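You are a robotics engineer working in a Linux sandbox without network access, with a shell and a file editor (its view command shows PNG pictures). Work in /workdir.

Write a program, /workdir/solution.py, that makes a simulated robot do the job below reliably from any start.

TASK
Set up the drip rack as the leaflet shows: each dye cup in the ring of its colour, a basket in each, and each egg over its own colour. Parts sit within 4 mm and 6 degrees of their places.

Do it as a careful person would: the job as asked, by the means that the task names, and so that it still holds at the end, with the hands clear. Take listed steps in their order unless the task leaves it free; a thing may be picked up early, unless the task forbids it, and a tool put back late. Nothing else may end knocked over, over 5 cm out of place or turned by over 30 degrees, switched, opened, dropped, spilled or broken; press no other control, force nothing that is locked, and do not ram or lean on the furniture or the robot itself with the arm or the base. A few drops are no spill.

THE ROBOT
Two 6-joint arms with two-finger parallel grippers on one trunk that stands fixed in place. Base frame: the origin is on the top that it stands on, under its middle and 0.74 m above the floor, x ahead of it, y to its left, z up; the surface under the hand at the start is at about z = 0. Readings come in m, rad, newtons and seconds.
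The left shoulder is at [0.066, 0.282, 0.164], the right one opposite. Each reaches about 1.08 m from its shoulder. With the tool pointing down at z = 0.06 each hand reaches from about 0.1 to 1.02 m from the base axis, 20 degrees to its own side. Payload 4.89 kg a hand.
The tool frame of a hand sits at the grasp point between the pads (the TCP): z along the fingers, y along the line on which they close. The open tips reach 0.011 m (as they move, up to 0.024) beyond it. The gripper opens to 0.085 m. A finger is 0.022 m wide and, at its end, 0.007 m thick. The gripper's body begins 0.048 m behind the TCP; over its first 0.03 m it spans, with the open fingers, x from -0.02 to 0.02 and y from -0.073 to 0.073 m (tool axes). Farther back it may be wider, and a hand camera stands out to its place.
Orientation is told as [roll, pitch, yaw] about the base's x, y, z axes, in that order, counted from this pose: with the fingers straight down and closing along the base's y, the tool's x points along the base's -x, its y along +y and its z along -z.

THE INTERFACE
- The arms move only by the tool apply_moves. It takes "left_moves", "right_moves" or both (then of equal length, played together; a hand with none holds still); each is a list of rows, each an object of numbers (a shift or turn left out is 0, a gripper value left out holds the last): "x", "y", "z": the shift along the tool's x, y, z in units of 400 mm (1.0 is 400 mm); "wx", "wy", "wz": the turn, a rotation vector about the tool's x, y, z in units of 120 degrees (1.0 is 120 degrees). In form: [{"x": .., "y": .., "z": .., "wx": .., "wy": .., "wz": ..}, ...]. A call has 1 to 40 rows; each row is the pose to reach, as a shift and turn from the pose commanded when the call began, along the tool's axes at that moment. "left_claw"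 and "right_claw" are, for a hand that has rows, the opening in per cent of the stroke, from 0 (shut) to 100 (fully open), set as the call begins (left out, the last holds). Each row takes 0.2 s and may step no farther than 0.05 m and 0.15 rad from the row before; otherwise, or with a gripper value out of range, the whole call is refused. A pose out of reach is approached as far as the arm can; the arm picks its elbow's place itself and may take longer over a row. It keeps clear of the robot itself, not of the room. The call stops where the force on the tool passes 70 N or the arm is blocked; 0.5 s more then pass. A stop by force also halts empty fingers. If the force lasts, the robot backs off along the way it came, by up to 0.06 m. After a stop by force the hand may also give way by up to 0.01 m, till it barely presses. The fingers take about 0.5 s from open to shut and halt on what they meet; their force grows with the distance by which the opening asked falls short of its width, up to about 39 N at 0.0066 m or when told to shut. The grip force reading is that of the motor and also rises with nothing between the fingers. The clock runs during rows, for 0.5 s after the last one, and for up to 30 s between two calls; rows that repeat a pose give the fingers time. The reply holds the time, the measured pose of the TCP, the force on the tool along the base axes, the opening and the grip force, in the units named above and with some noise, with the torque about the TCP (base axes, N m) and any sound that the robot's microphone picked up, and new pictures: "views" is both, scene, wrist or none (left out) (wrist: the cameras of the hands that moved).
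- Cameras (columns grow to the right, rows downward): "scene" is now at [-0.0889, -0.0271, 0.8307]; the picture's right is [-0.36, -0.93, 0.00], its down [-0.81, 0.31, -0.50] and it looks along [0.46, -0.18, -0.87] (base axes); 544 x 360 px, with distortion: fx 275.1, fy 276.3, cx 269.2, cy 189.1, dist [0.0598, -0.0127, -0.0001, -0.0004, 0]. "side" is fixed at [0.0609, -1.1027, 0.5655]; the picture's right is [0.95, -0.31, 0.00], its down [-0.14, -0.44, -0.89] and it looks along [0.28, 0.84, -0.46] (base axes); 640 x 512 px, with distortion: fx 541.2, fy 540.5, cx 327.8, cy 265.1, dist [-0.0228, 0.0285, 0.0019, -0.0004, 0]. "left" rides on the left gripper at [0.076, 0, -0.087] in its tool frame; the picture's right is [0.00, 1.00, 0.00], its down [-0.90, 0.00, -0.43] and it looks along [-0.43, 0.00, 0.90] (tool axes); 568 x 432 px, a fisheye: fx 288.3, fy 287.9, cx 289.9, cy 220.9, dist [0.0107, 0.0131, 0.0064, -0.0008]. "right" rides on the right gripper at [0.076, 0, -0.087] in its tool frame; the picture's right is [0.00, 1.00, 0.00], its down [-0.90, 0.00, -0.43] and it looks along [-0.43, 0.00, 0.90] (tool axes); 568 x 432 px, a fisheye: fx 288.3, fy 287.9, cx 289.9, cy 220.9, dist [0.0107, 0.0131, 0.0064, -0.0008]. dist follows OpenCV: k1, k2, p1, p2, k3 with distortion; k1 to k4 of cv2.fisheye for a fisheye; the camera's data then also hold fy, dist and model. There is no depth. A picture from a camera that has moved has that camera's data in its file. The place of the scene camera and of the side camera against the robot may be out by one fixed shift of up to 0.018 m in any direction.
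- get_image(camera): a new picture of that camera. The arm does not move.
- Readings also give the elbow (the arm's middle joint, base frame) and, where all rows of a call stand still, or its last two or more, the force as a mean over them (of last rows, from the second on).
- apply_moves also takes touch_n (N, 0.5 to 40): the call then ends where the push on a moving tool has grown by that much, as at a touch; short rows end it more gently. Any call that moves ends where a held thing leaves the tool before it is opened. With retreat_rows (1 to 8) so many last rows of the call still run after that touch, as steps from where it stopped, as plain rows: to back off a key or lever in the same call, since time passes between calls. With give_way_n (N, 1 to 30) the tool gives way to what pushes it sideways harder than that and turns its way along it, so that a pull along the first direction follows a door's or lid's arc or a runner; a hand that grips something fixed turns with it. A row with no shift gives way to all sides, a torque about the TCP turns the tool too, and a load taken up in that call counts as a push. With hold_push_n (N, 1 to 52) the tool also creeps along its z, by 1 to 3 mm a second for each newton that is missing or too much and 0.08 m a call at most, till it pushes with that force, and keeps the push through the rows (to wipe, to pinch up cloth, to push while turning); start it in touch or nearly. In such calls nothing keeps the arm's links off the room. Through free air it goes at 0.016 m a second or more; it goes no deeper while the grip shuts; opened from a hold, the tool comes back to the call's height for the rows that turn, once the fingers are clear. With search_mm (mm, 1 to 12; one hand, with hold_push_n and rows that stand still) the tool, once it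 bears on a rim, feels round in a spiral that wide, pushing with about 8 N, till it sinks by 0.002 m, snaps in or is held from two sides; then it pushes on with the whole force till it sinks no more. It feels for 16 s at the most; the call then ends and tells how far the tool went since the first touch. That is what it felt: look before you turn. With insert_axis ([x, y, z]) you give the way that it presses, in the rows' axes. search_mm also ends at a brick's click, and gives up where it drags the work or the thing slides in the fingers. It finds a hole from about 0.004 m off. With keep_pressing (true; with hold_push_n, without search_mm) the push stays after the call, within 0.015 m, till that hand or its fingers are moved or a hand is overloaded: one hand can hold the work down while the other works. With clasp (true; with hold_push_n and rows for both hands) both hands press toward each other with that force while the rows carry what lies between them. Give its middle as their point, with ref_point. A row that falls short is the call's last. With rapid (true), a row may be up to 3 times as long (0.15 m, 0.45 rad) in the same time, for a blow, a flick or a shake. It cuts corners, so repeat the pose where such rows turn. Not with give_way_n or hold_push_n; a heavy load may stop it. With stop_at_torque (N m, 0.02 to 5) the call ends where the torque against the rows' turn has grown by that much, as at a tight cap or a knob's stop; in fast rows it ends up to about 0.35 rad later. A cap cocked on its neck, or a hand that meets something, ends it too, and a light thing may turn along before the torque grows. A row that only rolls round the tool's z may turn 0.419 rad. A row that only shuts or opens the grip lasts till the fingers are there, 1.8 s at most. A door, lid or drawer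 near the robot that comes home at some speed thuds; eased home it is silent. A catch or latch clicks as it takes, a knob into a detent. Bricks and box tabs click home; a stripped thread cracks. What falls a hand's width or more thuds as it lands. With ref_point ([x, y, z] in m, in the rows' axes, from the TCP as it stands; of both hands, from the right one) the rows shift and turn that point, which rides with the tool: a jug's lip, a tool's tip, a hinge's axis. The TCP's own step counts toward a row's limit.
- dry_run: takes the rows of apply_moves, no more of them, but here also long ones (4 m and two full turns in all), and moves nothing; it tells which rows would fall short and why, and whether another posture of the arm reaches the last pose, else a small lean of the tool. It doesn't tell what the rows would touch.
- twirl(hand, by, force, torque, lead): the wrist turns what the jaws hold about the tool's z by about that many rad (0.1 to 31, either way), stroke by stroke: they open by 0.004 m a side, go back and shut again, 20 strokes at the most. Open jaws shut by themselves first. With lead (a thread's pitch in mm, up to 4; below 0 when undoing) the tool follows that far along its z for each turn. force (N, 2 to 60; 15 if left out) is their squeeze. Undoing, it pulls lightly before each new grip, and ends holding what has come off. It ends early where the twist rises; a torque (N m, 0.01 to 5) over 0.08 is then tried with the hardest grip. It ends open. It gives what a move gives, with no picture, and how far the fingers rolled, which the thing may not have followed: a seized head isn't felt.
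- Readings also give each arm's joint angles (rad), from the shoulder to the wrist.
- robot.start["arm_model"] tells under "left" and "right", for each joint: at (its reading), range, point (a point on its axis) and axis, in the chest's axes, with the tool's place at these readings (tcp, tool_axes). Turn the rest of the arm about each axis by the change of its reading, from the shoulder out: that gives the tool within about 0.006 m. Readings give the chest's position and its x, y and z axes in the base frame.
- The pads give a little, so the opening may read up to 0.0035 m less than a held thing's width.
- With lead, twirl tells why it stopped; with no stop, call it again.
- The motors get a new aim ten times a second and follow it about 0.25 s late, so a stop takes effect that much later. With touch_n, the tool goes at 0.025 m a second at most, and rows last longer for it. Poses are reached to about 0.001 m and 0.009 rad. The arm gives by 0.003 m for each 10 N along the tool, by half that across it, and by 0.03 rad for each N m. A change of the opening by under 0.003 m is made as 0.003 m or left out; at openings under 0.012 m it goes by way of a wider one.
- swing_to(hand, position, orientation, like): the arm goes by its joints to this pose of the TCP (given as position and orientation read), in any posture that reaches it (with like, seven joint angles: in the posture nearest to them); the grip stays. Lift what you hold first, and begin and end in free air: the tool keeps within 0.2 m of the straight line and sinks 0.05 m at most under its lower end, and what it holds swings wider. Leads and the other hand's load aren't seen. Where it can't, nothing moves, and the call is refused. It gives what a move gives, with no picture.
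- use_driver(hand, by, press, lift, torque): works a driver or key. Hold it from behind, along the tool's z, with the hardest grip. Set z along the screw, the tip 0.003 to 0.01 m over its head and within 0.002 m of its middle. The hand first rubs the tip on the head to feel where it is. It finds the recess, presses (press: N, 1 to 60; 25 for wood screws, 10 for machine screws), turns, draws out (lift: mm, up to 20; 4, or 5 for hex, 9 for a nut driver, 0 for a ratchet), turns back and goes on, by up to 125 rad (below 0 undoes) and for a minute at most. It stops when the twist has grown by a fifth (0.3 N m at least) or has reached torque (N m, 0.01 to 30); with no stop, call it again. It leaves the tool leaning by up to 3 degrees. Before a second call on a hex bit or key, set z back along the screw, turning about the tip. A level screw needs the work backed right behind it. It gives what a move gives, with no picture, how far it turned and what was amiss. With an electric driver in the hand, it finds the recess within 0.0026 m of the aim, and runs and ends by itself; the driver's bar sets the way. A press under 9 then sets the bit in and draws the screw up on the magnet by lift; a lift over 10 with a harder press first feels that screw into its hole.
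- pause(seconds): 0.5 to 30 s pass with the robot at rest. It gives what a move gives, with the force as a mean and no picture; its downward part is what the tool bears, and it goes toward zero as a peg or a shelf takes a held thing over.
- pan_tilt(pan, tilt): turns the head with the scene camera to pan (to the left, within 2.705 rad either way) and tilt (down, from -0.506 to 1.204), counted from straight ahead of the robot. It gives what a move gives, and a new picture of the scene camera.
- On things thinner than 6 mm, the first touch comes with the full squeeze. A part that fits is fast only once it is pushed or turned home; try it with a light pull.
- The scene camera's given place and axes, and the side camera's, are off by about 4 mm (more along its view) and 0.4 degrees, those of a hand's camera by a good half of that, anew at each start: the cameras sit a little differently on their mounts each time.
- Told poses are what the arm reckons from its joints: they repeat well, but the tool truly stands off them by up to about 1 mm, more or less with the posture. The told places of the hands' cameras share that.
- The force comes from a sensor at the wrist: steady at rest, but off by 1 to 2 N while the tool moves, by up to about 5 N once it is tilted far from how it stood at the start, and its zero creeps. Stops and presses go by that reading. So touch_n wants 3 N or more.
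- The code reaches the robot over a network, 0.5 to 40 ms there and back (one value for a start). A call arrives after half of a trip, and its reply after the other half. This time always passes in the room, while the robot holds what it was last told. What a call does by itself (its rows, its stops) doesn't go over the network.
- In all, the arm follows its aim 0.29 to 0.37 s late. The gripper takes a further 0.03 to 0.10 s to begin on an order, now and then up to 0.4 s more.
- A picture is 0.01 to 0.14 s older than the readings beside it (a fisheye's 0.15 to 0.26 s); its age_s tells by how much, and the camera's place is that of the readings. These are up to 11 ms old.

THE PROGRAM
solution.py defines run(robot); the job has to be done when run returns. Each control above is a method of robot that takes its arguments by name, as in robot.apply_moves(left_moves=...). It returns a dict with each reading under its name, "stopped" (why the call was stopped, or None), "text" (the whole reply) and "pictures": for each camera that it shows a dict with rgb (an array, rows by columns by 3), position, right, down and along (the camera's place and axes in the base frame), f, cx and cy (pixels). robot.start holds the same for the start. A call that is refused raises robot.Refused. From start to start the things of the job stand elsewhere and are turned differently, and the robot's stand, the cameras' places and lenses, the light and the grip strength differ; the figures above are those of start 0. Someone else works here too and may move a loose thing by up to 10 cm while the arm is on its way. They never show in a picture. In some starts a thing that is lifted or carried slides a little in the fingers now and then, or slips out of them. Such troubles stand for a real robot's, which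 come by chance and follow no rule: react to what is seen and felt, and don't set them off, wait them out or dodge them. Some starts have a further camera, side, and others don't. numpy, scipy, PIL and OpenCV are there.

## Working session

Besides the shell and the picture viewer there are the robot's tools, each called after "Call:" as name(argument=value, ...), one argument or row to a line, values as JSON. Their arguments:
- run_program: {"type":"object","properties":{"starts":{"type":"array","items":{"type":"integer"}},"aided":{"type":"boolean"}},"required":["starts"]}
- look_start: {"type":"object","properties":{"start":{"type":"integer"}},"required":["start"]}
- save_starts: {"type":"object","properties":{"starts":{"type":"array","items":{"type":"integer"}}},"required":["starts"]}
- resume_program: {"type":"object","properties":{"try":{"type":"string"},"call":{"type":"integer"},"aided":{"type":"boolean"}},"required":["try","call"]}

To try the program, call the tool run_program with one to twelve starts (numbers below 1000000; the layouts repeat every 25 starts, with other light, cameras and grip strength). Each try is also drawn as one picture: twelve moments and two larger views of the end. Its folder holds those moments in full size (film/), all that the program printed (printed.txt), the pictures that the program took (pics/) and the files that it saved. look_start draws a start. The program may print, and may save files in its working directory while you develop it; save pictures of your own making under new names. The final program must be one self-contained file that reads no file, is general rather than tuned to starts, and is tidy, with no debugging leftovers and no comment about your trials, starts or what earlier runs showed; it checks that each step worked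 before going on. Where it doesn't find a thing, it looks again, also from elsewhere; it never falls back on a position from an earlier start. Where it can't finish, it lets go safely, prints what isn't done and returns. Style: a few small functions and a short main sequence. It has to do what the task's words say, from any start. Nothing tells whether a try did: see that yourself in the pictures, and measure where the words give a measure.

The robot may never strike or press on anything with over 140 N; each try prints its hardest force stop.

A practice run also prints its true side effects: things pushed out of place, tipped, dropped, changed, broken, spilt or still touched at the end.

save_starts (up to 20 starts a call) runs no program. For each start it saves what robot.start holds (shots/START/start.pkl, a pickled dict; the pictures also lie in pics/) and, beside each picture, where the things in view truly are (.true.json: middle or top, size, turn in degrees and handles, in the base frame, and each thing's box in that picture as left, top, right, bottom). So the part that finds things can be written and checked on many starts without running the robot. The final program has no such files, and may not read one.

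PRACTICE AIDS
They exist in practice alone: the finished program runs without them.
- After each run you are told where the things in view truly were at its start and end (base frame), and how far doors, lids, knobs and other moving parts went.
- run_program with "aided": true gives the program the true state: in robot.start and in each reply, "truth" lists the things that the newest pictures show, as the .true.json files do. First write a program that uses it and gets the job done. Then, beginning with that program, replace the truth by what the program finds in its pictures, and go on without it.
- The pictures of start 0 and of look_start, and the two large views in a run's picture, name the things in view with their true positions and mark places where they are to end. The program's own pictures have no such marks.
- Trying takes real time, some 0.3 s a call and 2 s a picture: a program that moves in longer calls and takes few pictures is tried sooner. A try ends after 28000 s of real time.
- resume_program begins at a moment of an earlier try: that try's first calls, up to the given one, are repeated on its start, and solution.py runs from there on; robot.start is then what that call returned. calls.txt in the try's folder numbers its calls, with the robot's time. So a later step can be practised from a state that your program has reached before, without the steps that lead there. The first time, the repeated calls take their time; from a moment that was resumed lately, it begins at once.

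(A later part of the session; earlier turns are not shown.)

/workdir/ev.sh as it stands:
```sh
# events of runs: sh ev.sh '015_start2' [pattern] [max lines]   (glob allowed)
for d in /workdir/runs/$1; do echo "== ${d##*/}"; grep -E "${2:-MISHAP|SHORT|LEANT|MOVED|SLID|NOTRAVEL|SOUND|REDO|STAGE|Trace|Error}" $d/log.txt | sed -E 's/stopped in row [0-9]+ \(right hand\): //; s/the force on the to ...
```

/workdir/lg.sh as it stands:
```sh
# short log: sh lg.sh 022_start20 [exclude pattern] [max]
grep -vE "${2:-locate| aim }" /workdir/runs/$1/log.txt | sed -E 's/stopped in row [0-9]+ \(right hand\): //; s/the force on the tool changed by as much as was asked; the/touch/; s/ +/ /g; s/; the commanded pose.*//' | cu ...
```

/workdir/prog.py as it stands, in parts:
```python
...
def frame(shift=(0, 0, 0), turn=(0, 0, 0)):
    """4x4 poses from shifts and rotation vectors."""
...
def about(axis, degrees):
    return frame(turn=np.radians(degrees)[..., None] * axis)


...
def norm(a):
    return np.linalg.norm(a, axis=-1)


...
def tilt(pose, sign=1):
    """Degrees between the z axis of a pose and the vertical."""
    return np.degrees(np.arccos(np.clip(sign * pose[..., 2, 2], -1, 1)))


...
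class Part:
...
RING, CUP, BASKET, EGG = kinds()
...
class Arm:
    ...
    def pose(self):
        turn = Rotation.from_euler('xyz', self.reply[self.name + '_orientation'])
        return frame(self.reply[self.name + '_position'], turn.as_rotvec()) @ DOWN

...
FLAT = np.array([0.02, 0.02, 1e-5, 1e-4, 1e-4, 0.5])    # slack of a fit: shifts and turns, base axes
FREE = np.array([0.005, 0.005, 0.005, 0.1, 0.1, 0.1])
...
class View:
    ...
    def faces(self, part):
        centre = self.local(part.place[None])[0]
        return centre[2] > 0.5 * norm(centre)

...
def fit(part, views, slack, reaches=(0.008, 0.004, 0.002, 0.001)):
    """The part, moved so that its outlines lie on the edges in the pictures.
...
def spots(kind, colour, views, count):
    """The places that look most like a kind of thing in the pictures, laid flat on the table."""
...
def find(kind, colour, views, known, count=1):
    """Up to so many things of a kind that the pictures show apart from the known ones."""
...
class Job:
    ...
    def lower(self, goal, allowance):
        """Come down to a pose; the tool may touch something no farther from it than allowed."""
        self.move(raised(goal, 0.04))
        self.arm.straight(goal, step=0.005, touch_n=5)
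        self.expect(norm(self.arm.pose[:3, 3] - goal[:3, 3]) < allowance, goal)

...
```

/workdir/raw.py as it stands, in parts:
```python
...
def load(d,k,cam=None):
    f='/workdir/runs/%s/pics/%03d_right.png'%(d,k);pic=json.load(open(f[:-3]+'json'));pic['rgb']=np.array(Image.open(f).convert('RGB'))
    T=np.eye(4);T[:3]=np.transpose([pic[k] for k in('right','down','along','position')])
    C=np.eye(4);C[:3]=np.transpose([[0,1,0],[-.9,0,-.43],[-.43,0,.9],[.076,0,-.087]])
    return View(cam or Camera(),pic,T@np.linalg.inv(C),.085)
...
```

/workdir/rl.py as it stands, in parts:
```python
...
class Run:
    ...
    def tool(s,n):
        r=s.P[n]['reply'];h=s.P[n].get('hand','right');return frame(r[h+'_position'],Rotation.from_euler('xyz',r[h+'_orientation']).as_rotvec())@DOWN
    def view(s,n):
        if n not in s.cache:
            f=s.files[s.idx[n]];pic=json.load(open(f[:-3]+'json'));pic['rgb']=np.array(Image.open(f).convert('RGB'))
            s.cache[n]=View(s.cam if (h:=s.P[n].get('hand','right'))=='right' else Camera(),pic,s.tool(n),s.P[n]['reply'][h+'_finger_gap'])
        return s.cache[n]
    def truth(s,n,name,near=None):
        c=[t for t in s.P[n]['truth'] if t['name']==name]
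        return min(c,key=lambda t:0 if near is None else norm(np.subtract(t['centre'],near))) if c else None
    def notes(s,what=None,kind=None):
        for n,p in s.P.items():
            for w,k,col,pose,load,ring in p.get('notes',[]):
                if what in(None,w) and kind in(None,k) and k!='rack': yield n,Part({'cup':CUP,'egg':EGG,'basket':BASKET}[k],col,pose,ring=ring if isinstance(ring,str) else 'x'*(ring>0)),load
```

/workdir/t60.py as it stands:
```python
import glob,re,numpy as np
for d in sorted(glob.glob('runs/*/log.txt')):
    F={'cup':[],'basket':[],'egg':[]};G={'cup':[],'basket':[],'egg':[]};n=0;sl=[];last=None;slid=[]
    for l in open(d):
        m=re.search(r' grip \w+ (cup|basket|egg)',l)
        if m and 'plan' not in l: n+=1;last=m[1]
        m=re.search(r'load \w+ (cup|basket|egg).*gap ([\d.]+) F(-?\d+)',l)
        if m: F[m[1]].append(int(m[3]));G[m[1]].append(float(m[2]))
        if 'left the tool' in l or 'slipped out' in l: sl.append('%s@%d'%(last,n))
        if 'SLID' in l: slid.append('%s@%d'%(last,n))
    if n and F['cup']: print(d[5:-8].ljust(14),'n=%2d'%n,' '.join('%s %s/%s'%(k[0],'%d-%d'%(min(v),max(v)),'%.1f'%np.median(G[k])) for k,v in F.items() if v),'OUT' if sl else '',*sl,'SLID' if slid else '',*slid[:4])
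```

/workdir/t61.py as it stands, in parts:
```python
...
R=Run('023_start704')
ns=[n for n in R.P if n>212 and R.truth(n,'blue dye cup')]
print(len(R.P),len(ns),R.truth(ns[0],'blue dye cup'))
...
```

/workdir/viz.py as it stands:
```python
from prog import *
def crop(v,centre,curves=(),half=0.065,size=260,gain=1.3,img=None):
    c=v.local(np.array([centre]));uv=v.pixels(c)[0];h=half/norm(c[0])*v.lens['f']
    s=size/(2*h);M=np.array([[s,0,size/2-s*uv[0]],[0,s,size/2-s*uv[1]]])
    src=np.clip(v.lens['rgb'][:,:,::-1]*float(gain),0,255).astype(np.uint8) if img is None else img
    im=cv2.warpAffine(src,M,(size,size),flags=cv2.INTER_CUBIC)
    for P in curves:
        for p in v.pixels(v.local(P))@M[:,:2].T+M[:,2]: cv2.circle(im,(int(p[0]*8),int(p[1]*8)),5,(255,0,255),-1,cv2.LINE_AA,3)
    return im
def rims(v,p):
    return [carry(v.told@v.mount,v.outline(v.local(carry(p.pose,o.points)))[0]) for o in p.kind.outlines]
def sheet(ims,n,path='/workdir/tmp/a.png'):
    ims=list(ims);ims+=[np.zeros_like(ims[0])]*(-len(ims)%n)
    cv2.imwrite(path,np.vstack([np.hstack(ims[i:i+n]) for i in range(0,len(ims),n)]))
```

```bash
cd /workdir && python - <<'E'
import pickle,numpy as np
from prog import *
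for i in [723, 718, 748, 773, 798, 823, 848, 873, 733, 758, 783, 738, 763, 788, 743, 768, 735, 760, 728, 753]:
    s=pickle.load(open('shots/%d/start.pkl'%i,'rb'))
    print(i,np.round(s['left_position'],2),np.round(np.delete(s['left_joint angles'],2),2),np.round(s['left_elbow'],2),'|',np.round(s['right_position'],2),np.round(np.delete(s['right_joint angles'],2),2))
L=pickle.load(open('runs/025_start723/log.pkl','rb'))
r=L['pics'][0]['reply'];print(r['left_position'],r['left_joint angles'],r['left_elbow'])
print(s['arm_model']['left']['range'])
E
```

```text
723 [ 0.39 -0.05  0.33] [0.72 0.14 1.47 1.61 1.57 0.72] [0.1  0.38 0.58] | [ 0.37 -1.02  0.27] [-1.3   0.41  1.28  1.68  1.57 -1.3 ]
718 [ 0.56 -0.06  0.31] [0.58 0.46 1.09 1.55 1.57 0.58] [0.21 0.31 0.54] | [ 0.21 -0.92  0.33] [-1.54  0.02  1.58  1.6   1.57 -1.54]
748 [ 0.47 -0.06  0.27] [0.65 0.32 1.39 1.71 1.57 0.65] [0.16 0.33 0.57] | [ 0.35 -0.84  0.29] [-1.24  0.01  1.7   1.71  1.57 -1.24]
773 [ 0.38 -0.06  0.34] [0.74 0.16 1.42 1.58 1.57 0.74] [0.11 0.37 0.58] | [ 0.37 -1.02  0.25] [-1.3   0.41  1.31  1.72  1.57 -1.3 ]
798 [ 0.39 -0.05  0.35] [0.73 0.15 1.4  1.55 1.57 0.73] [0.1  0.37 0.58] | [ 0.34 -0.84  0.28] [-1.24  0.01  1.73  1.74  1.57 -1.24]
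823 [ 0.39 -0.04  0.36] [0.71 0.13 1.4  1.54 1.57 0.71] [0.1  0.38 0.58] | [ 0.35 -0.84  0.29] [-1.24  0.01  1.7   1.7   1.57 -1.24]
848 [ 0.56 -0.04  0.3 ] [0.55 0.43 1.16 1.58 1.57 0.55] [0.21 0.32 0.55] | [ 0.34 -0.84  0.28] [-1.24  0.01  1.74  1.74  1.57 -1.24]
873 [ 0.56 -0.04  0.3 ] [0.55 0.42 1.16 1.58 1.57 0.55] [0.21 0.32 0.55] | [ 0.36 -1.01  0.23] [-1.3   0.41  1.37  1.78  1.57 -1.3 ]
733 [ 0.47 -0.09  0.26] [0.7  0.36 1.35 1.71 1.57 0.7 ] [0.17 0.32 0.56] | [ 0.24 -0.64  0.3 ] [ 2.75 -1.59  1.77  0.18  1.57  2.75]
758 [ 0.47 -0.05  0.28] [0.64 0.3  1.4  1.7  1.57 0.64] [0.16 0.34 0.57] | [ 0.55 -0.58  0.27] [-0.59  0.03  1.73  1.77  1.57 -0.59]
783 [ 0.47 -0.05  0.26] [0.63 0.29 1.45 1.74 1.57 0.63] [0.16 0.34 0.57] | [ 0.36 -0.56  0.28] [-0.84 -0.44  2.09  1.65  1.57 -0.84]
738 [ 0.47 -0.05  0.3 ] [0.63 0.28 1.37 1.65 1.57 0.63] [0.15 0.34 0.57] | [ 0.34 -0.44  0.25] [-0.57 -0.6   2.22  1.62  1.57 -0.57]
763 [ 0.47 -0.06  0.26] [0.65 0.31 1.44 1.75 1.57 0.65] [0.16 0.34 0.57] | [ 0.24 -0.64  0.34] [ 2.76 -1.49  1.69  0.2   1.57  2.76]
788 [ 0.47 -0.01  0.28] [0.58 0.22 1.49 1.71 1.57 0.58] [0.13 0.36 0.58] | [ 0.38 -0.41  0.36] [-0.41 -0.48  1.91  1.42  1.57 -0.41]
743 [ 0.56 -0.05  0.31] [0.56 0.44 1.13 1.56 1.57 0.56] [0.21 0.32 0.55] | [ 0.2  -0.94  0.29] [-1.55  0.08  1.62  1.7   1.57 -1.55]
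768 [ 0.47 -0.04  0.26] [0.62 0.28 1.48 1.76 1.57 0.62] [0.15 0.35 0.57] | [ 0.32 -0.35  0.36] [-0.24 -0.61  1.96  1.35  1.57 -0.24]
735 [ 0.56 -0.03  0.32] [0.54 0.41 1.14 1.55 1.57 0.54] [0.2  0.33 0.55] | [ 0.2  -0.94  0.34] [-1.55  0.08  1.52  1.59  1.57 -1.55]
760 [ 0.56 -0.06  0.31] [0.57 0.46 1.1  1.55 1.57 0.57] [0.21 0.31 0.55] | [ 0.3  -0.36  0.29] [-0.34 -0.71  2.16  1.45  1.57 -0.34]
728 [0.59 0.03 0.29] [0.42 0.37 1.26 1.63 1.57 0.42] [0.2  0.35 0.56] | [ 0.43 -0.84  0.28] [-1.1   0.14  1.61  1.74  1.57 -1.1 ]
753 [0.55 0.09 0.28] [0.36 0.21 1.51 1.72 1.57 0.36] [0.14 0.38 0.58] | [ 0.43 -0.85  0.32] [-1.1   0.13  1.49  1.62  1.57 -1.1 ]
[0.0179, 0.1866, 0.6132] [1.168, -0.361, 0.0, 1.073, 0.679, 1.587, 0.553] [-0.0048, 0.555, 0.5621]
[[-2.96706, 2.96706], [-1.65806, 1.95477], [0.0, 0.0], [0.03491, 2.86234], [-1.15192, 4.76475], [-2.96706, 2.96706], [-3.05433, 3.05433]]
```

```bash
cd /workdir && python - <<'E'
import pickle,numpy as np,glob,json
for d in sorted(glob.glob('shots/*'),key=lambda d:(int(d[6:])%25,int(d[6:]))):
    s=pickle.load(open(d+'/start.pkl','rb'));p=s['pictures']
    print(int(d[6:])%25,d[6:],np.round(p['side']['position'],2) if 'side' in p else '-',np.round(p['side']['along'],2) if 'side' in p else '','| scene',np.round(p['scene']['position'],2))
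E
```

```text
0 0 [ 0.06 -1.1   0.57] [ 0.28  0.84 -0.46] | scene [-0.09 -0.03  0.83]
0 25 [-0.57 -1.12  0.72] [ 0.63  0.65 -0.43] | scene [-0.09 -0.03  0.83]
1 1 [ 0.53 -1.    0.54] [-0.3   0.83 -0.48] | scene [-0.09 -0.02  0.83]
1 26 [0.21 0.79 0.48] [ 0.01 -0.93 -0.36] | scene [-0.09 -0.01  0.82]
2 2 [ 0.11 -0.88  0.57] [ 0.36  0.78 -0.51] | scene [-0.08 -0.02  0.84]
2 27 [0.55 0.93 0.59] [-0.18 -0.89 -0.42] | scene [-0.09 -0.03  0.83]
3 3 [0.4  0.58 0.36] [-0.19 -0.95 -0.24] | scene [-0.09 -0.05  0.84]
3 28 [0.44 0.56 0.38] [-0.25 -0.92 -0.29] | scene [-0.11 -0.05  0.83]
3 728 [0.38 0.51 0.58] [-0.1  -0.81 -0.57] | scene [-0.09 -0.04  0.83]
3 753 [0.34 0.53 0.6 ] [-0.07 -0.81 -0.57] | scene [-0.09 -0.05  0.84]
4 4 [0.31 0.6  0.54] [-0.03 -0.89 -0.46] | scene [-0.1  -0.04  0.82]
4 29 [0.33 0.61 0.41] [-0.06 -0.94 -0.32] | scene [-0.1  -0.05  0.83]
5 5 [ 0.57 -1.07  0.36] [-0.31  0.91 -0.27] | scene [-0.08 -0.03  0.83]
5 30 [ 0.57 -1.04  0.51] [-0.28  0.84 -0.47] | scene [-0.09 -0.02  0.83]
6 6 [0.26 0.62 0.54] [ 0.08 -0.88 -0.47] | scene [-0.09 -0.02  0.83]
6 31 [ 0.29 -1.12  0.47] [ 0.03  0.92 -0.39] | scene [-0.09 -0.02  0.83]
7 7 [ 0.57 -1.3   0.34] [-0.27  0.94 -0.2 ] | scene [-0.1  -0.05  0.83]
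7 32 [ 0.31 -1.3   0.33] [ 0.02  0.98 -0.19] | scene [-0.1  -0.05  0.83]
8 8 [0.11 0.43 0.44] [ 0.19 -0.94 -0.28] | scene [-0.11 -0.05  0.83]
8 33 [0.32 0.44 0.48] [-0.04 -0.94 -0.34] | scene [-0.11 -0.06  0.83]
8 733 [0.59 0.37 0.46] [-0.33 -0.87 -0.35] | scene [-0.11 -0.07  0.84]
8 758 [-0.22 -1.29  0.53] [ 0.55  0.71 -0.44] | scene [-0.11 -0.06  0.83]
8 783 [-0.1  -1.7   0.67] [ 0.34  0.85 -0.41] | scene [-0.11 -0.07  0.84]
9 9 [0.45 0.99 0.41] [ 0.   -0.97 -0.23] | scene [-0.09 -0.01  0.83]
9 34 [ 0.14 -0.99  0.52] [ 0.32  0.84 -0.44] | scene [-0.09 -0.03  0.83]
10 10 [-0.   -1.35  0.35] [ 0.35  0.9  -0.25] | scene [-0.11 -0.06  0.84]
10 35 [ 0.57 -1.72  0.39] [-0.22  0.95 -0.2 ] | scene [-0.12 -0.06  0.83]
10 735 [0.52 0.41 0.52] [-0.32 -0.86 -0.41] | scene [-0.11 -0.05  0.83]
10 760 [-0.16 -1.3   0.34] [ 0.5   0.83 -0.23] | scene [-0.1  -0.05  0.84]
11 11 [ 0.33 -1.01  0.41] [ 0.03  0.94 -0.35] | scene [-0.09 -0.02  0.83]
11 36 [ 0.24 -0.99  0.53] [ 0.1   0.88 -0.47] | scene [-0.09 -0.01  0.83]
12 12 [ 0.29 -0.95  0.4 ] [ 0.05  0.94 -0.33] | scene [-0.09 -0.02  0.83]
12 37 [ 0.36 -1.29  0.45] [-0.03  0.96 -0.27] | scene [-0.09 -0.02  0.83]
13 13 [0.42 0.37 0.4 ] [-0.17 -0.94 -0.29] | scene [-0.1  -0.05  0.83]
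13 38 [-0.36 -1.31  0.5 ] [ 0.63  0.69 -0.37] | scene [-0.1  -0.06  0.84]
13 738 [-0.38 -1.99  0.84] [ 0.39  0.83 -0.41] | scene [-0.12 -0.07  0.84]
13 763 [0.39 0.4  0.39] [-0.13 -0.95 -0.27] | scene [-0.11 -0.06  0.83]
13 788 [-0.09 -1.37  0.54] [ 0.39  0.8  -0.45] | scene [-0.12 -0.07  0.84]
14 14 [ 0.11 -1.04  0.36] [ 0.26  0.92 -0.29] | scene [-0.09 -0.02  0.83]
14 39 [ 0.38 -1.04  0.39] [-0.11  0.94 -0.31] | scene [-0.09 -0.03  0.83]
15 15 [ 0.25 -0.97  0.48] [ 0.09  0.91 -0.41] | scene [-0.09 -0.02  0.82]
16 16 [ 0.01 -0.98  0.5 ] [ 0.32  0.87 -0.38] | scene [-0.09  0.    0.83]
17 17 [ 0.   -0.93  0.58] [ 0.4   0.79 -0.46] | scene [-0.09 -0.01  0.83]
18 18 [-0.18 -1.72  0.43] [ 0.35  0.91 -0.24] | scene [-0.1  -0.05  0.83]
18 718 [-0.63 -1.92  0.57] [ 0.52  0.81 -0.25] | scene [-0.11 -0.06  0.84]
18 743 [-0.61 -1.93  0.62] [ 0.5   0.82 -0.28] | scene [-0.1  -0.07  0.84]
18 768 [ 0.07 -1.37  0.42] [ 0.26  0.9  -0.34] | scene [-0.1  -0.05  0.84]
19 19 [ 0.6  -0.87  0.56] [-0.27  0.81 -0.52] | scene [-0.09 -0.01  0.83]
20 20 [0.16 0.62 0.34] [ 0.27 -0.93 -0.23] | scene [-0.09 -0.03  0.83]
21 21 [0.53 0.81 0.34] [-0.23 -0.95 -0.2 ] | scene [-0.09 -0.01  0.83]
22 22 [ 0.41 -1.    0.42] [-0.09  0.93 -0.36] | scene [-0.09 -0.03  0.83]
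23 23 [ 0.07 -1.56  0.43] [ 0.3   0.89 -0.35] | scene [-0.12 -0.07  0.84]
23 723 [-0.23 -1.38  0.6 ] [ 0.54  0.67 -0.5 ] | scene [-0.1  -0.05  0.83]
23 748 [-0.26 -1.38  0.57] [ 0.56  0.67 -0.48] | scene [-0.1  -0.06  0.84]
23 773 [-0.87 -2.52  0.57] [ 0.54  0.82 -0.19] | scene [-0.11 -0.08  0.84]
23 798 [-0.13 -1.49  0.46] [ 0.48  0.8  -0.36] | scene [-0.08 -0.05  0.85]
23 823 [-0.4  -2.15  0.68] [ 0.43  0.85 -0.31] | scene [-0.12 -0.07  0.83]
23 848 [-0.33 -1.33  0.56] [ 0.63  0.64 -0.44] | scene [-0.09 -0.06  0.85]
23 873 [-0.54 -2.13  0.48] [ 0.51  0.84 -0.2 ] | scene [-0.11 -0.07  0.84]
24 24 [0.47 0.85 0.54] [-0.21 -0.88 -0.43] | scene [-0.09 -0.01  0.83]
```

```bash
cd /workdir && python - <<'E'
import cv2,numpy as np
ims=[cv2.resize(cv2.imread(f),(640,480)) for f in ['shots/723/pics/000_side.png','shots/773/pics/000_side.png','shots/23/pics/000_side.png','shots/723/pics/000_left.png']]
ims=[np.clip(i*1.3,0,255).astype(np.uint8) for i in ims]
cv2.imwrite('tmp/a.png',np.vstack([np.hstack(ims[:2]),np.hstack(ims[2:])]))
E
```

```text
(no output)
```

View /workdir/tmp/a.png

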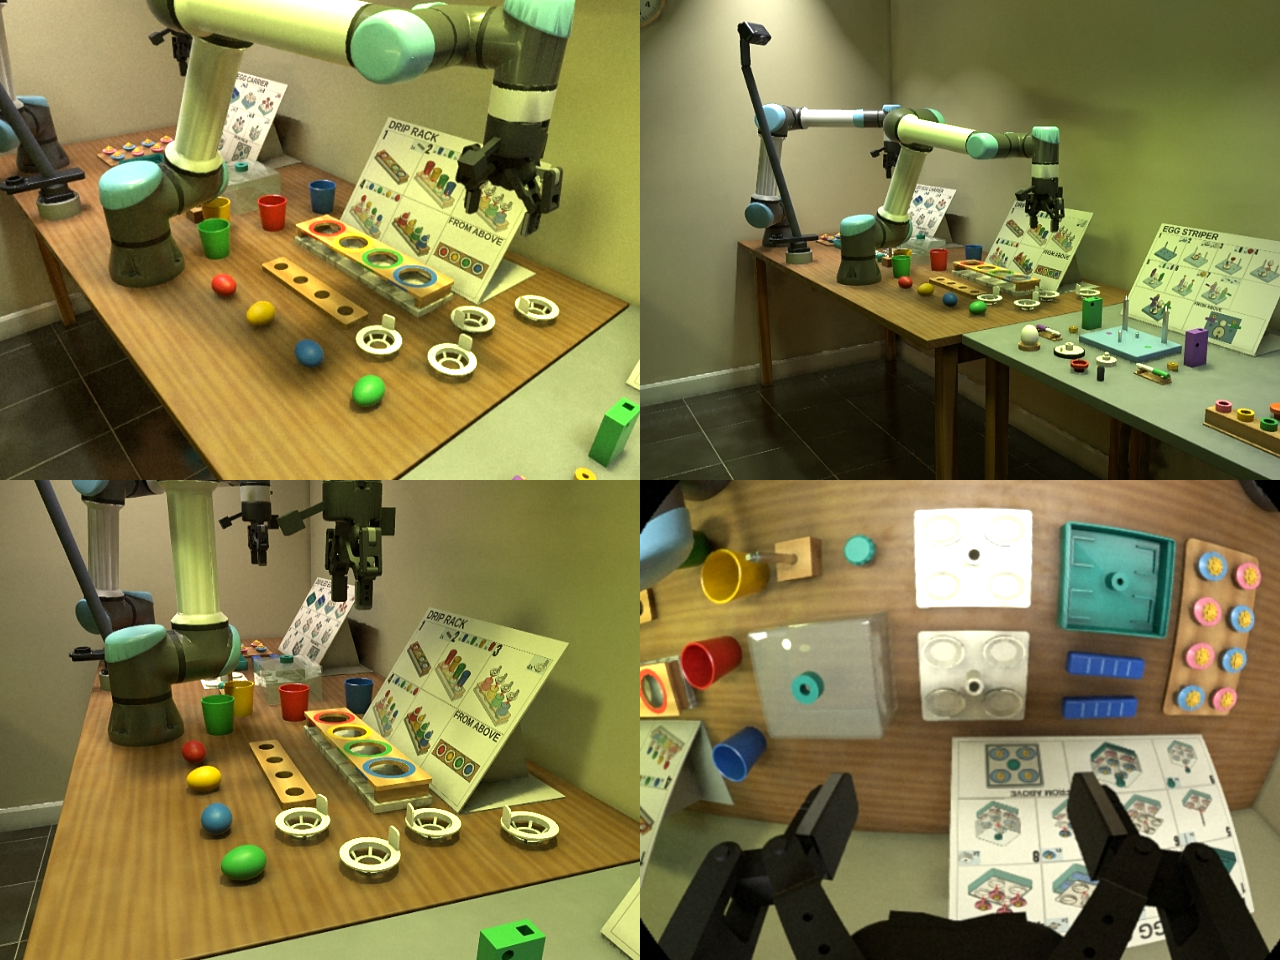

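```bash
cd /workdir; W=220 sh lg.sh 025_start718 "xxx" 12;  grep -A12 "^#125" runs/025_start718/log.txt | cut -c1-200; cat > t63.py <<'E'
from rl import *
from viz import *
R=Run('025_start718')
last=None
for n in R.P:
    t=R.truth(n,'blue dye cup')
    if t and (last is None or norm(np.subtract(t['centre'],last))>.002): print(n,t['centre'],t['yaw'],t['tilt']);last=t['centre']
ims=[]
for n in [k for k in R.P if 44<k<60]+[k for k in R.P if 200<k<245 and R.truth(k,'blue dye cup')][-4:]+[k for k in R.P if 134<k<168][:4]:
    v=R.view(n);im=cv2.resize(v.lens['rgb'][:,:,::-1],(340,260));cv2.putText(im,str(n),(3,14),0,.5,(255,255,255));ims.append(im)
sheet(ims,4)
E
python t63.py
```

```text
#43 survey 226s rack 0.92: rc0.76 yc0.75 gc0.69 bc0.71 re0.87 ye0.83 ge0.87 be0.96 wb0.87 wb0.86 wb0.85 wb0.84
#43 t87 plan blue cup at [ 0.554 -0.162 0.038] -> blue cost 0.0 grip (0.017, 0, 0) lean 0
 #45 locate blue cup m0.83 err [-1.1 1. -0.5] tilt 0.0/0 
 #47 locate blue cup m0.57 err [-0.9 1.1 -0.5] tilt 0.0/0 
 #47 grip blue cup m0.71 err [-0.9 1.1 -0.5] tilt 0.0/0 
 #52 load blue cup m0.43 err [1.8 0.9 0.7] tilt 2.3/0 | held err [0. 0.3 0.4] tilt 0.1/0 gap 66.4 F17
 #55 load blue cup m0.42 err [1.9 0.7 0.5] tilt 3.9/4 | held err [ 2.6 -1.7 -2.2] tilt 0.1/4 gap 65.9 F17
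 #55 locate rack m0.81 err [ -0.8 1.4 -25. ] tilt 0.0/0 
 #57 load blue cup m0.45 err [1.6 0.7 1.3] tilt 3.5/4 | held err [ 1.8 -1.9 -1.6] tilt 0.1/4 gap 65.9 F16
 aim 0.0 drop 0
 #59 t133 STOP touch [ 0.416 -0.635 0.12 ] [0.9, -0.4, 1.4]
 #59 MISHAP something is in the way
#125 t275 plan blue cup at [ 0.554 -0.163  0.037] -> blue  cost 0.3 grip (0.017, 15, 0) lean 15
  #128 locate blue cup m0.73 err [-0.4  0.4 -0.5] tilt 0.0/0 
  #130 locate blue cup m0.73 err [-0.4  0.7 -0.5] tilt 0.0/0 
  #130 grip blue cup m0.72 err [-0.4  0.7 -0.5] tilt 0.0/0 
   #134 t295 STOP stopped in row 8 (right hand): the held thing left the tool; the commanded pose is now the [ 0.554 -0.163  0.212] [0.0, 0.8, 0.4]
  #134 MISHAP something is in the way
#168 survey 147s rack 0.92: yc0.81 gc0.69 bc0.69 re0.85 ye0.79 ge0.85 be0.93 wb0.87 wb0.87 wb0.85 wb0.84
#168 t353 plan yellow cup at [ 0.297 -0.267  0.038] -> yellow  cost 1.1 grip (0.017, 0, 0) lean 0
  #170 locate yellow cup m0.85 err [-0.9  0.6 -0.5] tilt 0.0/0 
  #172 locate yellow cup m0.76 err [-1.3  0.6 -0.5] tilt 0.0/0 
  #172 grip yellow cup m0.81 err [-1.3  0.6 -0.5] tilt 0.0/0 
  #177 load yellow cup m0.81 err [-0.3  0.3  0.7] tilt 0.4/0  | held err [-0.7 -0.1  0.6] tilt 0.0/0 gap 67.2 F18
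  #179 load yellow cup m0.70 err [-0.9  1.6 -0. ] tilt 0.3/1  | held err [-0.2  0.7 -0.1] tilt 0.3/1 gap 67.2 F17
8 [0.555, -0.163, 0.038] 136.0 0
52 [0.554, -0.162, 0.187] 137.0 0
55 [0.413, -0.633, 0.208] -57.0 4
57 [0.414, -0.634, 0.108] -57.0 4
70 [0.555, -0.164, 0.038] 140.0 0
141 [0.627, -0.241, 0.032] -8.0 82
241 [0.651, -0.24, 0.032] 25.0 83
256 [0.631, -0.234, 0.032] 2.0 83
297 [0.648, -0.231, 0.032] 19.0 83
312 [0.682, -0.212, 0.03] -144.0 85
```

View /workdir/tmp/a.png

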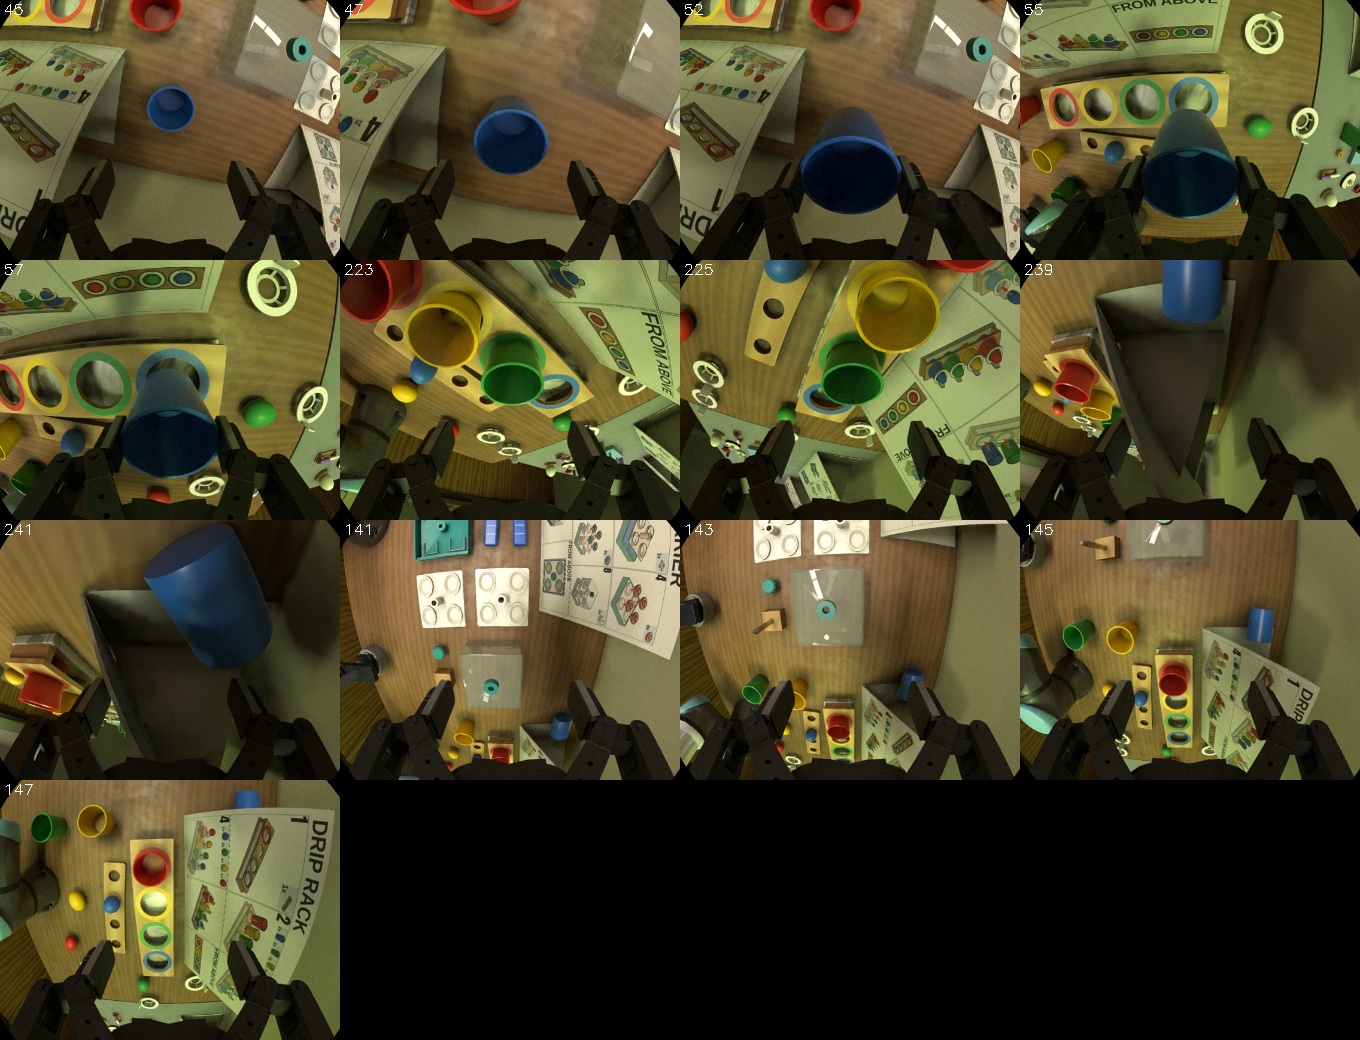

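```bash
cd /workdir && for s in 10 702 708 717 719 720 721 722; do W=130 sh ev.sh 025_start$s "MISHAP|SHORT|LEANT|MOVED|SLID|NOTRAVEL|SOUND|REDO|STAGE|Trace|Error|left the" 12; done; python t60.py | tail -10; for d in runs/025_*; do grep -A3 ROCK $d/log.txt | grep -E "ROCK|seen" | sed -E 's/.*ROCK \w+ tilt ([0-9.]+).*askew ([-0-9.]+) pull ([0-9.]+).*/\1(a\2,p\3)>/; s/.*tilt ([0-9./]+) .*/\1;/' | tr -d '\n'; echo; done
```

```text
== 025_start10
 #45 MISHAP the blue cup has gone
#249 t554 plan white basket at [ 0.421 -0.375 0.097] -> red REDO cost 2.5 grip (0.009, 0, 345) lean 0
#355 t790 plan blue egg at [ 0.222 -0.418 0.021] -> blue STAGE [ 0.52 -0.2 0.02] left cost 11.9 grip (0.006, 90, 0) lean 0
#470 t1028 plan red egg at [ 0.298 -0.288 0.021] -> red STAGE [ 0.16 -0.75 0.02] right cost 8.3 grip (0.006, -105, 0) lean 15
#583 t1278 plan yellow egg at [ 0.185 -0.531 0.021] -> yellow STAGE [ 0.16 -0.75 0.02] right cost 9.6 grip (0.006, 120, 0) lean 30
== 025_start702
#127 t267 plan blue cup at [0.638 0.183 0.038] -> blue STAGE [ 0.49 -0.4 0.04] left cost 6.3 grip (0.017, -15, 0) lean 15
#328 t687 plan green egg at [ 0.169 -0.028 0.021] -> green STAGE [0.25 0.12 0.02] right cost 8.3 grip (0.006, -90, 0) lean 0
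 #388 load green egg m0.71 err [0.3 0.5 0.2] tilt 2.9/2 | held err [-4.1 -0.1 -1.5] tilt 0.2/2 gap 41.6 F10 SLID
#404 t848 plan yellow egg at [0.145 0.093 0.022] -> yellow STAGE [ 0.16 -0.03 0.02] right cost 7.9 grip (0.006, -90, 0) lean 0
#499 t1044 plan blue egg at [ 0.185 -0.165 0.021] -> blue STAGE [0.16 0.12 0.02] right cost 8.2 grip (0.006, -105, 0) lean 15
#591 t1228 plan red egg at [ 0.3 -0.297 0.021] -> red STAGE [0.16 0.12 0.02] right cost 8.7 grip (0.006, -105, 0) lean 15
== 025_start708
 #57 t126 STOP the held thing left the tool
 #57 MISHAP something is in the way
#232 t504 plan white basket at [ 0.417 -0.649 0.097] -> green REDO cost 2.4 grip (0.009, 0, 75) lean 0
#367 t808 plan red egg at [ 0.317 -0.809 0.022] -> red STAGE [ 0.16 -0.87 0.02] right cost 7.9 grip (0.006, -90, 0) lean 0
#493 t1085 plan blue egg at [ 0.324 -0.431 0.021] -> blue STAGE [ 0.16 -0.87 0.02] right cost 10.6 grip (0.006, 105, 0) lean 15
== 025_start717
 #158 MISHAP the white basket has gone
#419 t927 plan yellow egg at [ 0.17 -0.033 0.021] -> yellow STAGE [0.19 0.12 0.02] right cost 7.8 grip (0.006, -90, 0) lean 0
#466 t1005 plan yellow egg at [0.188 0.123 0.022] -> yellow STAGE [ 0.16 -0.08 0.02] right cost 7.8 grip (0.006, -90, 0) lean 0
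#514 t1093 plan yellow egg at [ 0.163 -0.085 0.021] -> yellow STAGE [0.19 0.12 0.02] right cost 7.8 grip (0.006, 90, 0) lean 0
== 025_start719
 #140 load green cup m0.66 err [ 0.1 0.4 -0.3] tilt 2.6/3 | held err [-3.8 -0.3 -4.3] tilt 0.3/3 gap 66.0 F19 SLID
#184 t434 plan white basket at [ 0.417 -0.147 0.097] -> green REDO cost 2.5 grip (0.009, 0, 285) lean 0
#291 t691 plan white basket at [ 0.419 -0.061 0.097] -> yellow REDO cost 2.9 grip (0.009, 0, 135) lean 0
#371 t886 plan yellow egg at [0.428 0.195 0.022] -> yellow STAGE [ 0.16 -0.05 0.02] right cost 7.9 grip (0.006, -90, 0) lean 0
#447 t1043 plan red egg at [ 0.163 -0.286 0.021] -> red STAGE [0.19 0.12 0.02] right cost 9.8 grip (0.006, -120, 0) lean 30
== 025_start720
#243 t560 plan white basket at [ 0.117 -0.6 0.023] -> yellow STAGE [ 0.55 -0.58 0.02] right cost 6.6 grip (0.009, -30, 330) lean 3
#424 t965 plan red egg at [ 0.162 -0.235 0.021] -> red STAGE [ 0.25 -0.03 0.02] right cost 8.6 grip (0.006, -105, 0) lean 15
 #480 load red egg m0.82 err [ 0.6 1.1 -0.1] tilt 93.9/90 dyaw 2.3 | held err [ 1.3 0.1 -0.1] tilt 90.2/90 dyaw -0.7 gap 42.0 F7 S
== 025_start721
#309 t694 plan blue egg at [0.177 0.009 0.021] -> blue STAGE [0.16 0.12 0.02] right cost 8.6 grip (0.006, -90, 0) lean 0
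#434 t963 plan yellow egg at [0.268 0.108 0.021] -> yellow STAGE [0.16 0.03 0.02] right cost 7.9 grip (0.006, 90, 0) lean 0
== 025_start722
 #133 MISHAP the red cup has gone
#331 t708 plan blue egg at [0.2 0.013 0.021] -> blue STAGE [0.16 0.12 0.02] right cost 7.9 grip (0.006, 90, 0) lean 0
#407 t866 plan red egg at [ 0.126 -0.134 0.021] -> red STAGE [0.16 0.12 0.02] right cost 8.2 grip (0.006, -105, 0) lean 15
#482 t1012 plan green egg at [ 0.186 -0.328 0.021] -> green STAGE [0.16 0.12 0.02] left cost 12.1 grip (0.006, 75, 0) lean 15
 #503 load green egg m0.95 err [ 2.4 -4.1 -1.6] tilt 91.1/90 dyaw -12.2 | held err [ 0.5 -0.9 0.2] tilt 89.8/90 dyaw -10.0 gap 42.
024_start7     n= 4 c 17-17/66.3 b 18-18/74.5 e 7-13/42.3  SLID egg@3
025_start10    n=16 c 20-21/67.0 b 21-22/74.4 e 6-9/42.0  
025_start702   n=17 c 16-19/67.3 b 16-19/74.2 e 7-10/41.8  SLID egg@11
025_start708   n=16 c 20-22/67.0 b 20-22/74.2 e 7-10/41.8 OUT cup@1 
025_start717   n=15 c 20-21/67.3 b 20-25/74.2 e 8-12/42.2  
025_start718   n= 5 c 16-18/66.8 OUT cup@3 SLID cup@2
025_start719   n=16 c 18-21/67.5 b 18-20/74.0 e 6-8/42.0  SLID cup@4
025_start720   n=14 c 17-18/66.4 b 17-19/74.8 e 7-11/42.4  SLID egg@14
025_start721   n=14 c 21-29/67.7 b 27-30/74.5 e 12-17/42.0  
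025_start722   n=15 c 18-20/67.1 b 19-20/74.3 e 6-8/42.5  SLID egg@14
9.4(a1.9,p0.2)>3.3/4;17.5(a-1.5,p0.1)>4.3/4;4.3(a-0.2,p0.2)>1.0/1;3.4(a-0.0,p0.1)>0.9/1;
4.5(a0.2,p0.5)>1.0/1;7.3(a-0.1,p0.6)>0.7/1;
6.1(a0.4,p0.8)>0.7/1;14.1(a0.1,p0.2)>9.6/9;9.6(a0.0,p0.2)>5.0/5;5.0(a-0.4,p0.8)>2.4/2;
4.9(a-1.9,p0.4)>0.4/1;5.8(a-0.2,p0.1)>1.1/1;


5.2(a-0.0,p0.1)>0.6/1;10.9(a0.3,p0.6)>1.4/1;
4.4(a0.3,p0.4)>2.7/2;4.3(a0.7,p0.1)>0.4/0;
```

```bash
cd /workdir && sed -n '/^#419/,$p' runs/025_start717/log.txt | grep -v "locate" | cut -c1-170 | head -34; python - <<'E'
from rl import *
R=Run('025_start717')
last=None
for n in R.P:
    t=R.truth(n,'yellow egg')
    if t and (last is None or norm(np.subtract(t['centre'],last))>.002): print(n,t['centre'],t['yaw'],t['tilt']);last=t['centre']
for n,p,l in R.notes('grip','egg'):
    if p.colour=='yellow': print(n,p.pose[:3,2].round(2))
E
```

```text
#419 t927 plan yellow egg at [ 0.17  -0.033  0.021] -> yellow STAGE [0.19 0.12 0.02] right cost 7.8 grip (0.006, -90, 0) lean 0
  #423 grip yellow egg m0.84 err [1.  0.2 0.5] tilt 90.0/90 dyaw 1.1 
  #428 load yellow egg m0.90 err [ 0.8 -0.2  0.2] tilt 85.7/90 dyaw -1.7  | held err [ 0.9 -0.2  0.5] tilt 89.8/90 dyaw -0.9 gap 42.2 F12
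  #430 load yellow egg m0.90 err [ 0.3 -0.2 -0.2] tilt 89.3/90 dyaw 9.1  | held err [ 0.7 -0.2 -0.2] tilt 90.0/90 dyaw 9.2 gap 42.2 F12
  #432 load yellow egg m0.94 err [ 0.3 -0.4  0.9] tilt 90.4/90 dyaw 9.4  | held err [ 0.9 -0.1  0.1] tilt 90.0/90 dyaw 9.2 gap 42.2 F12
  aim 0.0 drop 0
#466 survey 63s rack 0.92: ye0.76
#466 t1005 plan yellow egg at [0.188 0.123 0.022] -> yellow STAGE [ 0.16 -0.08  0.02] right cost 7.8 grip (0.006, -90, 0) lean 0
  #470 grip yellow egg m0.76 err [-0.5 -0.6  0.5] tilt 90.0/90 dyaw -0.2 
  #475 load yellow egg m0.47 err [1.4 0.3 2.9] tilt 90.3/90 dyaw 1.7  | held err [-0.1  0.5  0.9] tilt 90.0/90 dyaw -0.2 gap 41.4 F8
  #477 load yellow egg m0.52 err [ 0.8 -0.8  2.9] tilt 91.0/90 dyaw -1.6  | held err [ 0.2 -0.2  0.5] tilt 90.2/90 dyaw -1.9 gap 41.4 F8
  #479 load yellow egg m0.55 err [ 1.7 -1.1  3. ] tilt 90.6/90 dyaw 2.3  | held err [ 0.6 -0.3  0.8] tilt 89.8/90 dyaw 0.1 gap 41.4 F8
  aim 0.0 drop 0
#514 survey 63s rack 0.92: ye0.80
#514 t1093 plan yellow egg at [ 0.163 -0.085  0.021] -> yellow STAGE [0.19 0.12 0.02] right cost 7.8 grip (0.006, 90, 0) lean 0
  #518 grip yellow egg m0.80 err [1.5 0.2 0.5] tilt 90.0/90 dyaw 0.5 
  #523 load yellow egg m0.91 err [ 1.  -0.5  0.7] tilt 90.6/90 dyaw -0.4  | held err [1.  0.6 0.7] tilt 89.5/90 dyaw 0.5 gap 41.4 F11
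  #525 load yellow egg m0.91 err [ 1.5 -0.1  0.1] tilt 91.9/90 dyaw 2.4  | held err [-0.5  0.4 -0. ] tilt 89.9/90 dyaw 3.0 gap 41.4 F12
  #527 load yellow egg m0.90 err [ 1.8 -0.5  0.3] tilt 92.1/91 dyaw 3.0  | held err [-0.3  0.1  0.3] tilt 90.1/91 dyaw 4.0 gap 41.4 F11
  aim 0.0 drop 0
#562 survey 96s rack 0.92: ye0.77
#562 t1185 plan yellow egg at [0.192 0.12  0.021] -> yellow  cost 4.9 grip (0.006, -30, 0) lean 60
  #566 grip yellow egg m0.77 err [0.8 0.3 0.5] tilt 90.0/90 dyaw 0.3 
  #571 load yellow egg m0.98 err [ 0.7 -0.5  1.4] tilt 90.2/90 dyaw 0.6  | held err [ 0.5 -0.6  0.9] tilt 89.9/90 dyaw 0.3 gap 41.4 F9
  #574 load yellow egg m0.62 err [ 1.9 -0.2  1.6] tilt 0.3/0  | held err [1.1 0.1 1. ] tilt 0.3/0 gap 41.4 F8
  #576 load yellow egg m0.68 err [1.1 0.2 0.4] tilt 1.0/0  | held err [1.2 0.2 0.2] tilt 0.2/0 gap 41.4 F9
  aim 4.9 drop 7
  #591 seen yellow egg m0.74 err [1.2 0.2 1.1] tilt 2.0/2  yellow E0.33 views 4
END calls 595 t 1261 rss 302 MB cpu 141 s
8 [0.169, -0.033, 0.021] 4.0 90
428 [0.168, -0.032, 0.171] 96.0 90
430 [0.189, 0.121, 0.172] 81.0 90
432 [0.189, 0.12, 0.072] 81.0 90
439 [0.189, 0.124, 0.021] 89.0 90
475 [0.188, 0.123, 0.171] 89.0 90
477 [0.16, -0.084, 0.171] -28.0 90
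479 [0.159, -0.083, 0.072] -30.0 90
487 [0.161, -0.085, 0.021] -29.0 90
523 [0.162, -0.086, 0.17] -29.0 90
525 [0.191, 0.12, 0.173] 87.0 90
527 [0.19, 0.12, 0.072] 86.0 91
535 [0.19, 0.12, 0.021] 89.0 90
571 [0.19, 0.121, 0.171] 89.0 90
574 [0.417, -0.06, 0.256] -11.0 0
576 [0.417, -0.06, 0.157] -11.0 0
584 [0.417, -0.06, 0.1] -11.0 2
423 [1.   0.09 0.  ]
470 [-1.    0.02 -0.  ]
518 [-0.48 -0.88 -0.  ]
566 [ 1.   -0.01  0.  ]
```

```bash
cd /workdir; cat > t64.py <<'E'
from rl import *
import sys
FLIP=about(X,180)
rows=[]
for name in sorted(glob.glob('runs/02[35]_*')):
    try: R=Run(name[5:])
    except Exception: continue
    out=[]
    for n,P in R.P.items():
        for w,k,col,pose,load,ring in P.get('notes',[]):
            if k!='egg' or (ring and w!='seen'): continue
            p=Part(EGG,col,pose);f=replace(p,pose=pose@FLIP)
            if w=='locate':
                v=[R.view(n)];a,b=(fit(q,v,FLAT,(.004,.002,.001)).match for q in(p,f));tag='H' if R.tool(n)[2,3]>.13 else 'N'
                if tilt(pose)<30: tag=tag.lower()
            elif w=='load':
                v=[R.view(n)];p.pose=R.tool(n)@load;f.pose=p.pose@FLIP;a,b=(fit(q,v,FREE).match for q in(p,f));tag='L'
            elif w=='seen':
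                v=[R.view(m) for m in P['group']];p.ring=f.ring='x';a,b=(fit(q,v,FREE).match for q in(p,f));tag='S'
            else: continue
            rows.append((name[5:],n,col,tag,a,b,P.get('hand')))
    R.cache={}
pickle.dump(rows,open('tmp/flip.pkl','wb'))
for tag in 'HNhnLS':
    d=np.array([r[4]-r[5] for r in rows if r[3]==tag]);print(tag,len(d),np.percentile(d,[0,2,5,10,50,90]).round(2))
    print('   ',[(r[0][9:],r[1],r[2][0],round(r[4],2),round(r[5],2)) for r in rows if r[3]==tag and r[4]-r[5]<.03][:14])
E
time python t64.py
```

```text
H 96 [-0.18  0.15  0.17  0.18  0.26  0.32]
    [('717', 468, 'y', np.float64(0.74), np.float64(0.92))]
N 96 [-0.27 -0.02  0.    0.02  0.31  0.45]
    [('700', 384, 'b', np.float64(0.74), np.float64(0.73)), ('700', 557, 'g', np.float64(0.81), np.float64(0.81)), ('703', 581, 'g', np.float64(0.81), np.float64(0.79)), ('707', 327, 'b', np.float64(0.7), np.float64(0.69)), ('711', 436, 'g', np.float64(0.79), np.float64(0.78)), ('711', 637, 'b', np.float64(0.71), np.float64(0.69)), ('724', 383, 'b', np.float64(0.72), np.float64(0.72)), ('717', 305, 'g', np.float64(0.75), np.float64(0.77)), ('717', 470, 'y', np.float64(0.64), np.float64(0.91)), ('721', 391, 'b', np.float64(0.67), np.float64(0.69)), ('722', 555, 'g', np.float64(0.8), np.float64(0.77))]
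h 8 [0.09 0.1  0.11 0.12 0.14 0.19]
    []
n 8 [0.2  0.21 0.21 0.22 0.27 0.31]
    []
L 336 [-0.43 -0.02 -0.01  0.    0.24  0.47]
    [('700', 389, 'b', np.float64(0.74), np.float64(0.74)), ('700', 391, 'b', np.float64(0.73), np.float64(0.72)), ('700', 393, 'b', np.float64(0.68), np.float64(0.68)), ('700', 416, 'b', np.float64(0.48), np.float64(0.51)), ('700', 487, 'y', np.float64(0.7), np.float64(0.68)), ('700', 562, 'g', np.float64(0.77), np.float64(0.76)), ('700', 564, 'g', np.float64(0.86), np.float64(0.85)), ('703', 586, 'g', np.float64(0.91), np.float64(0.91)), ('703', 588, 'g', np.float64(0.8), np.float64(0.8)), ('703', 590, 'g', np.float64(0.64), np.float64(0.65)), ('707', 309, 'r', np.float64(0.66), np.float64(0.68)), ('707', 332, 'b', np.float64(0.55), np.float64(0.54)), ('707', 334, 'b', np.float64(0.79), np.float64(0.8)), ('707', 336, 'b', np.float64(0.66), np.float64(0.66))]
S 104 [0.12 0.14 0.17 0.18 0.22 0.26]
    []
real	0m53.125s
user	0m51.217s
sys	0m0.991s
```

```bash
cd /workdir && cat > t65.py <<'E'
from replay import *
from viz import *
R=Run('025_start717');ns=[n for n in R.P if 434<n<=466];V=[R.view(n) for n in ns]
for s in spots(EGG,'yellow',V,3):
    print(s,[(round(p.match,2),p.pose[:3,2].round(1).tolist()) for p in (fit(Part(EGG,'yellow',frame(s)@q),V,FLAT) for q in EGG.rests)])
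p=find(EGG,'yellow',V,[])[0];f=fit(replace(p,pose=p.pose@about(X,180)),V,FLAT);print(p.match,f.match,p.place,f.place)
W=[v for v in V if v.faces(p)]
for v in W: print(round(fit(p,[v],FLAT,(.001,)).match,2),round(fit(f,[v],FLAT,(.001,)).match,2),v.told[:3,3].round(2))
sheet([crop(v,p.place,rims(v,p),half=.05) for v in W],5)
E
python t65.py
```

```text
[0.197 0.116 0.   ] [(np.float64(0.75), [1.0, -0.0, 0.0]), (np.float64(0.75), [1.0, -0.0, 0.0]), (np.float64(0.76), [-1.0, 0.1, -0.0]), (np.float64(0.76), [-1.0, 0.1, -0.0]), (np.float64(0.76), [-1.0, -0.0, -0.0]), (np.float64(0.75), [1.0, -0.1, 0.0]), (np.float64(0.41), [0.0, -0.0, 1.0]), (np.float64(0.37), [-0.0, -0.0, -1.0])]
[0.269 0.311 0.   ] [(np.float64(0.28), [0.9, 0.4, 0.0]), (np.float64(0.28), [0.8, 0.5, 0.0]), (np.float64(0.3), [-0.9, 0.5, -0.0]), (np.float64(0.29), [-0.9, 0.4, 0.0]), (np.float64(0.25), [-0.7, -0.7, 0.0]), (np.float64(0.39), [0.9, -0.5, 0.0]), (np.float64(0.25), [-0.0, -0.0, 1.0]), (np.float64(0.23), [-0.0, 0.0, -1.0])]
[ 0.692 -0.394  0.   ] [(np.float64(0.18), [0.6, -0.8, 0.0]), (np.float64(0.18), [-0.3, 1.0, -0.0]), (np.float64(0.16), [-0.4, 0.9, 0.0]), (np.float64(0.13), [-1.0, 0.2, -0.0]), (np.float64(0.19), [0.2, -1.0, -0.0]), (np.float64(0.18), [0.3, -1.0, -0.0]), (np.float64(0.14), [0.0, 0.0, 1.0]), (np.float64(0.14), [-0.0, 0.0, -1.0])]
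0.7581024181105755 0.7465712609158052 [0.18776158 0.12339952 0.02150001] [0.18972956 0.123555   0.02149993]
0.78 0.76 [0.46 0.22 0.42]
0.8 0.8 [0.46 0.04 0.42]
0.0 0.0 [ 0.33 -1.09  0.42]
0.0 0.0 [ 0.33 -0.91  0.42]
0.0 0.0 [ 0.33 -0.74  0.42]
0.35 0.45 [ 0.33 -0.56  0.42]
0.57 0.61 [ 0.33 -0.39  0.42]
0.72 0.74 [ 0.33 -0.21  0.42]
0.78 0.81 [ 0.33 -0.04  0.42]
```

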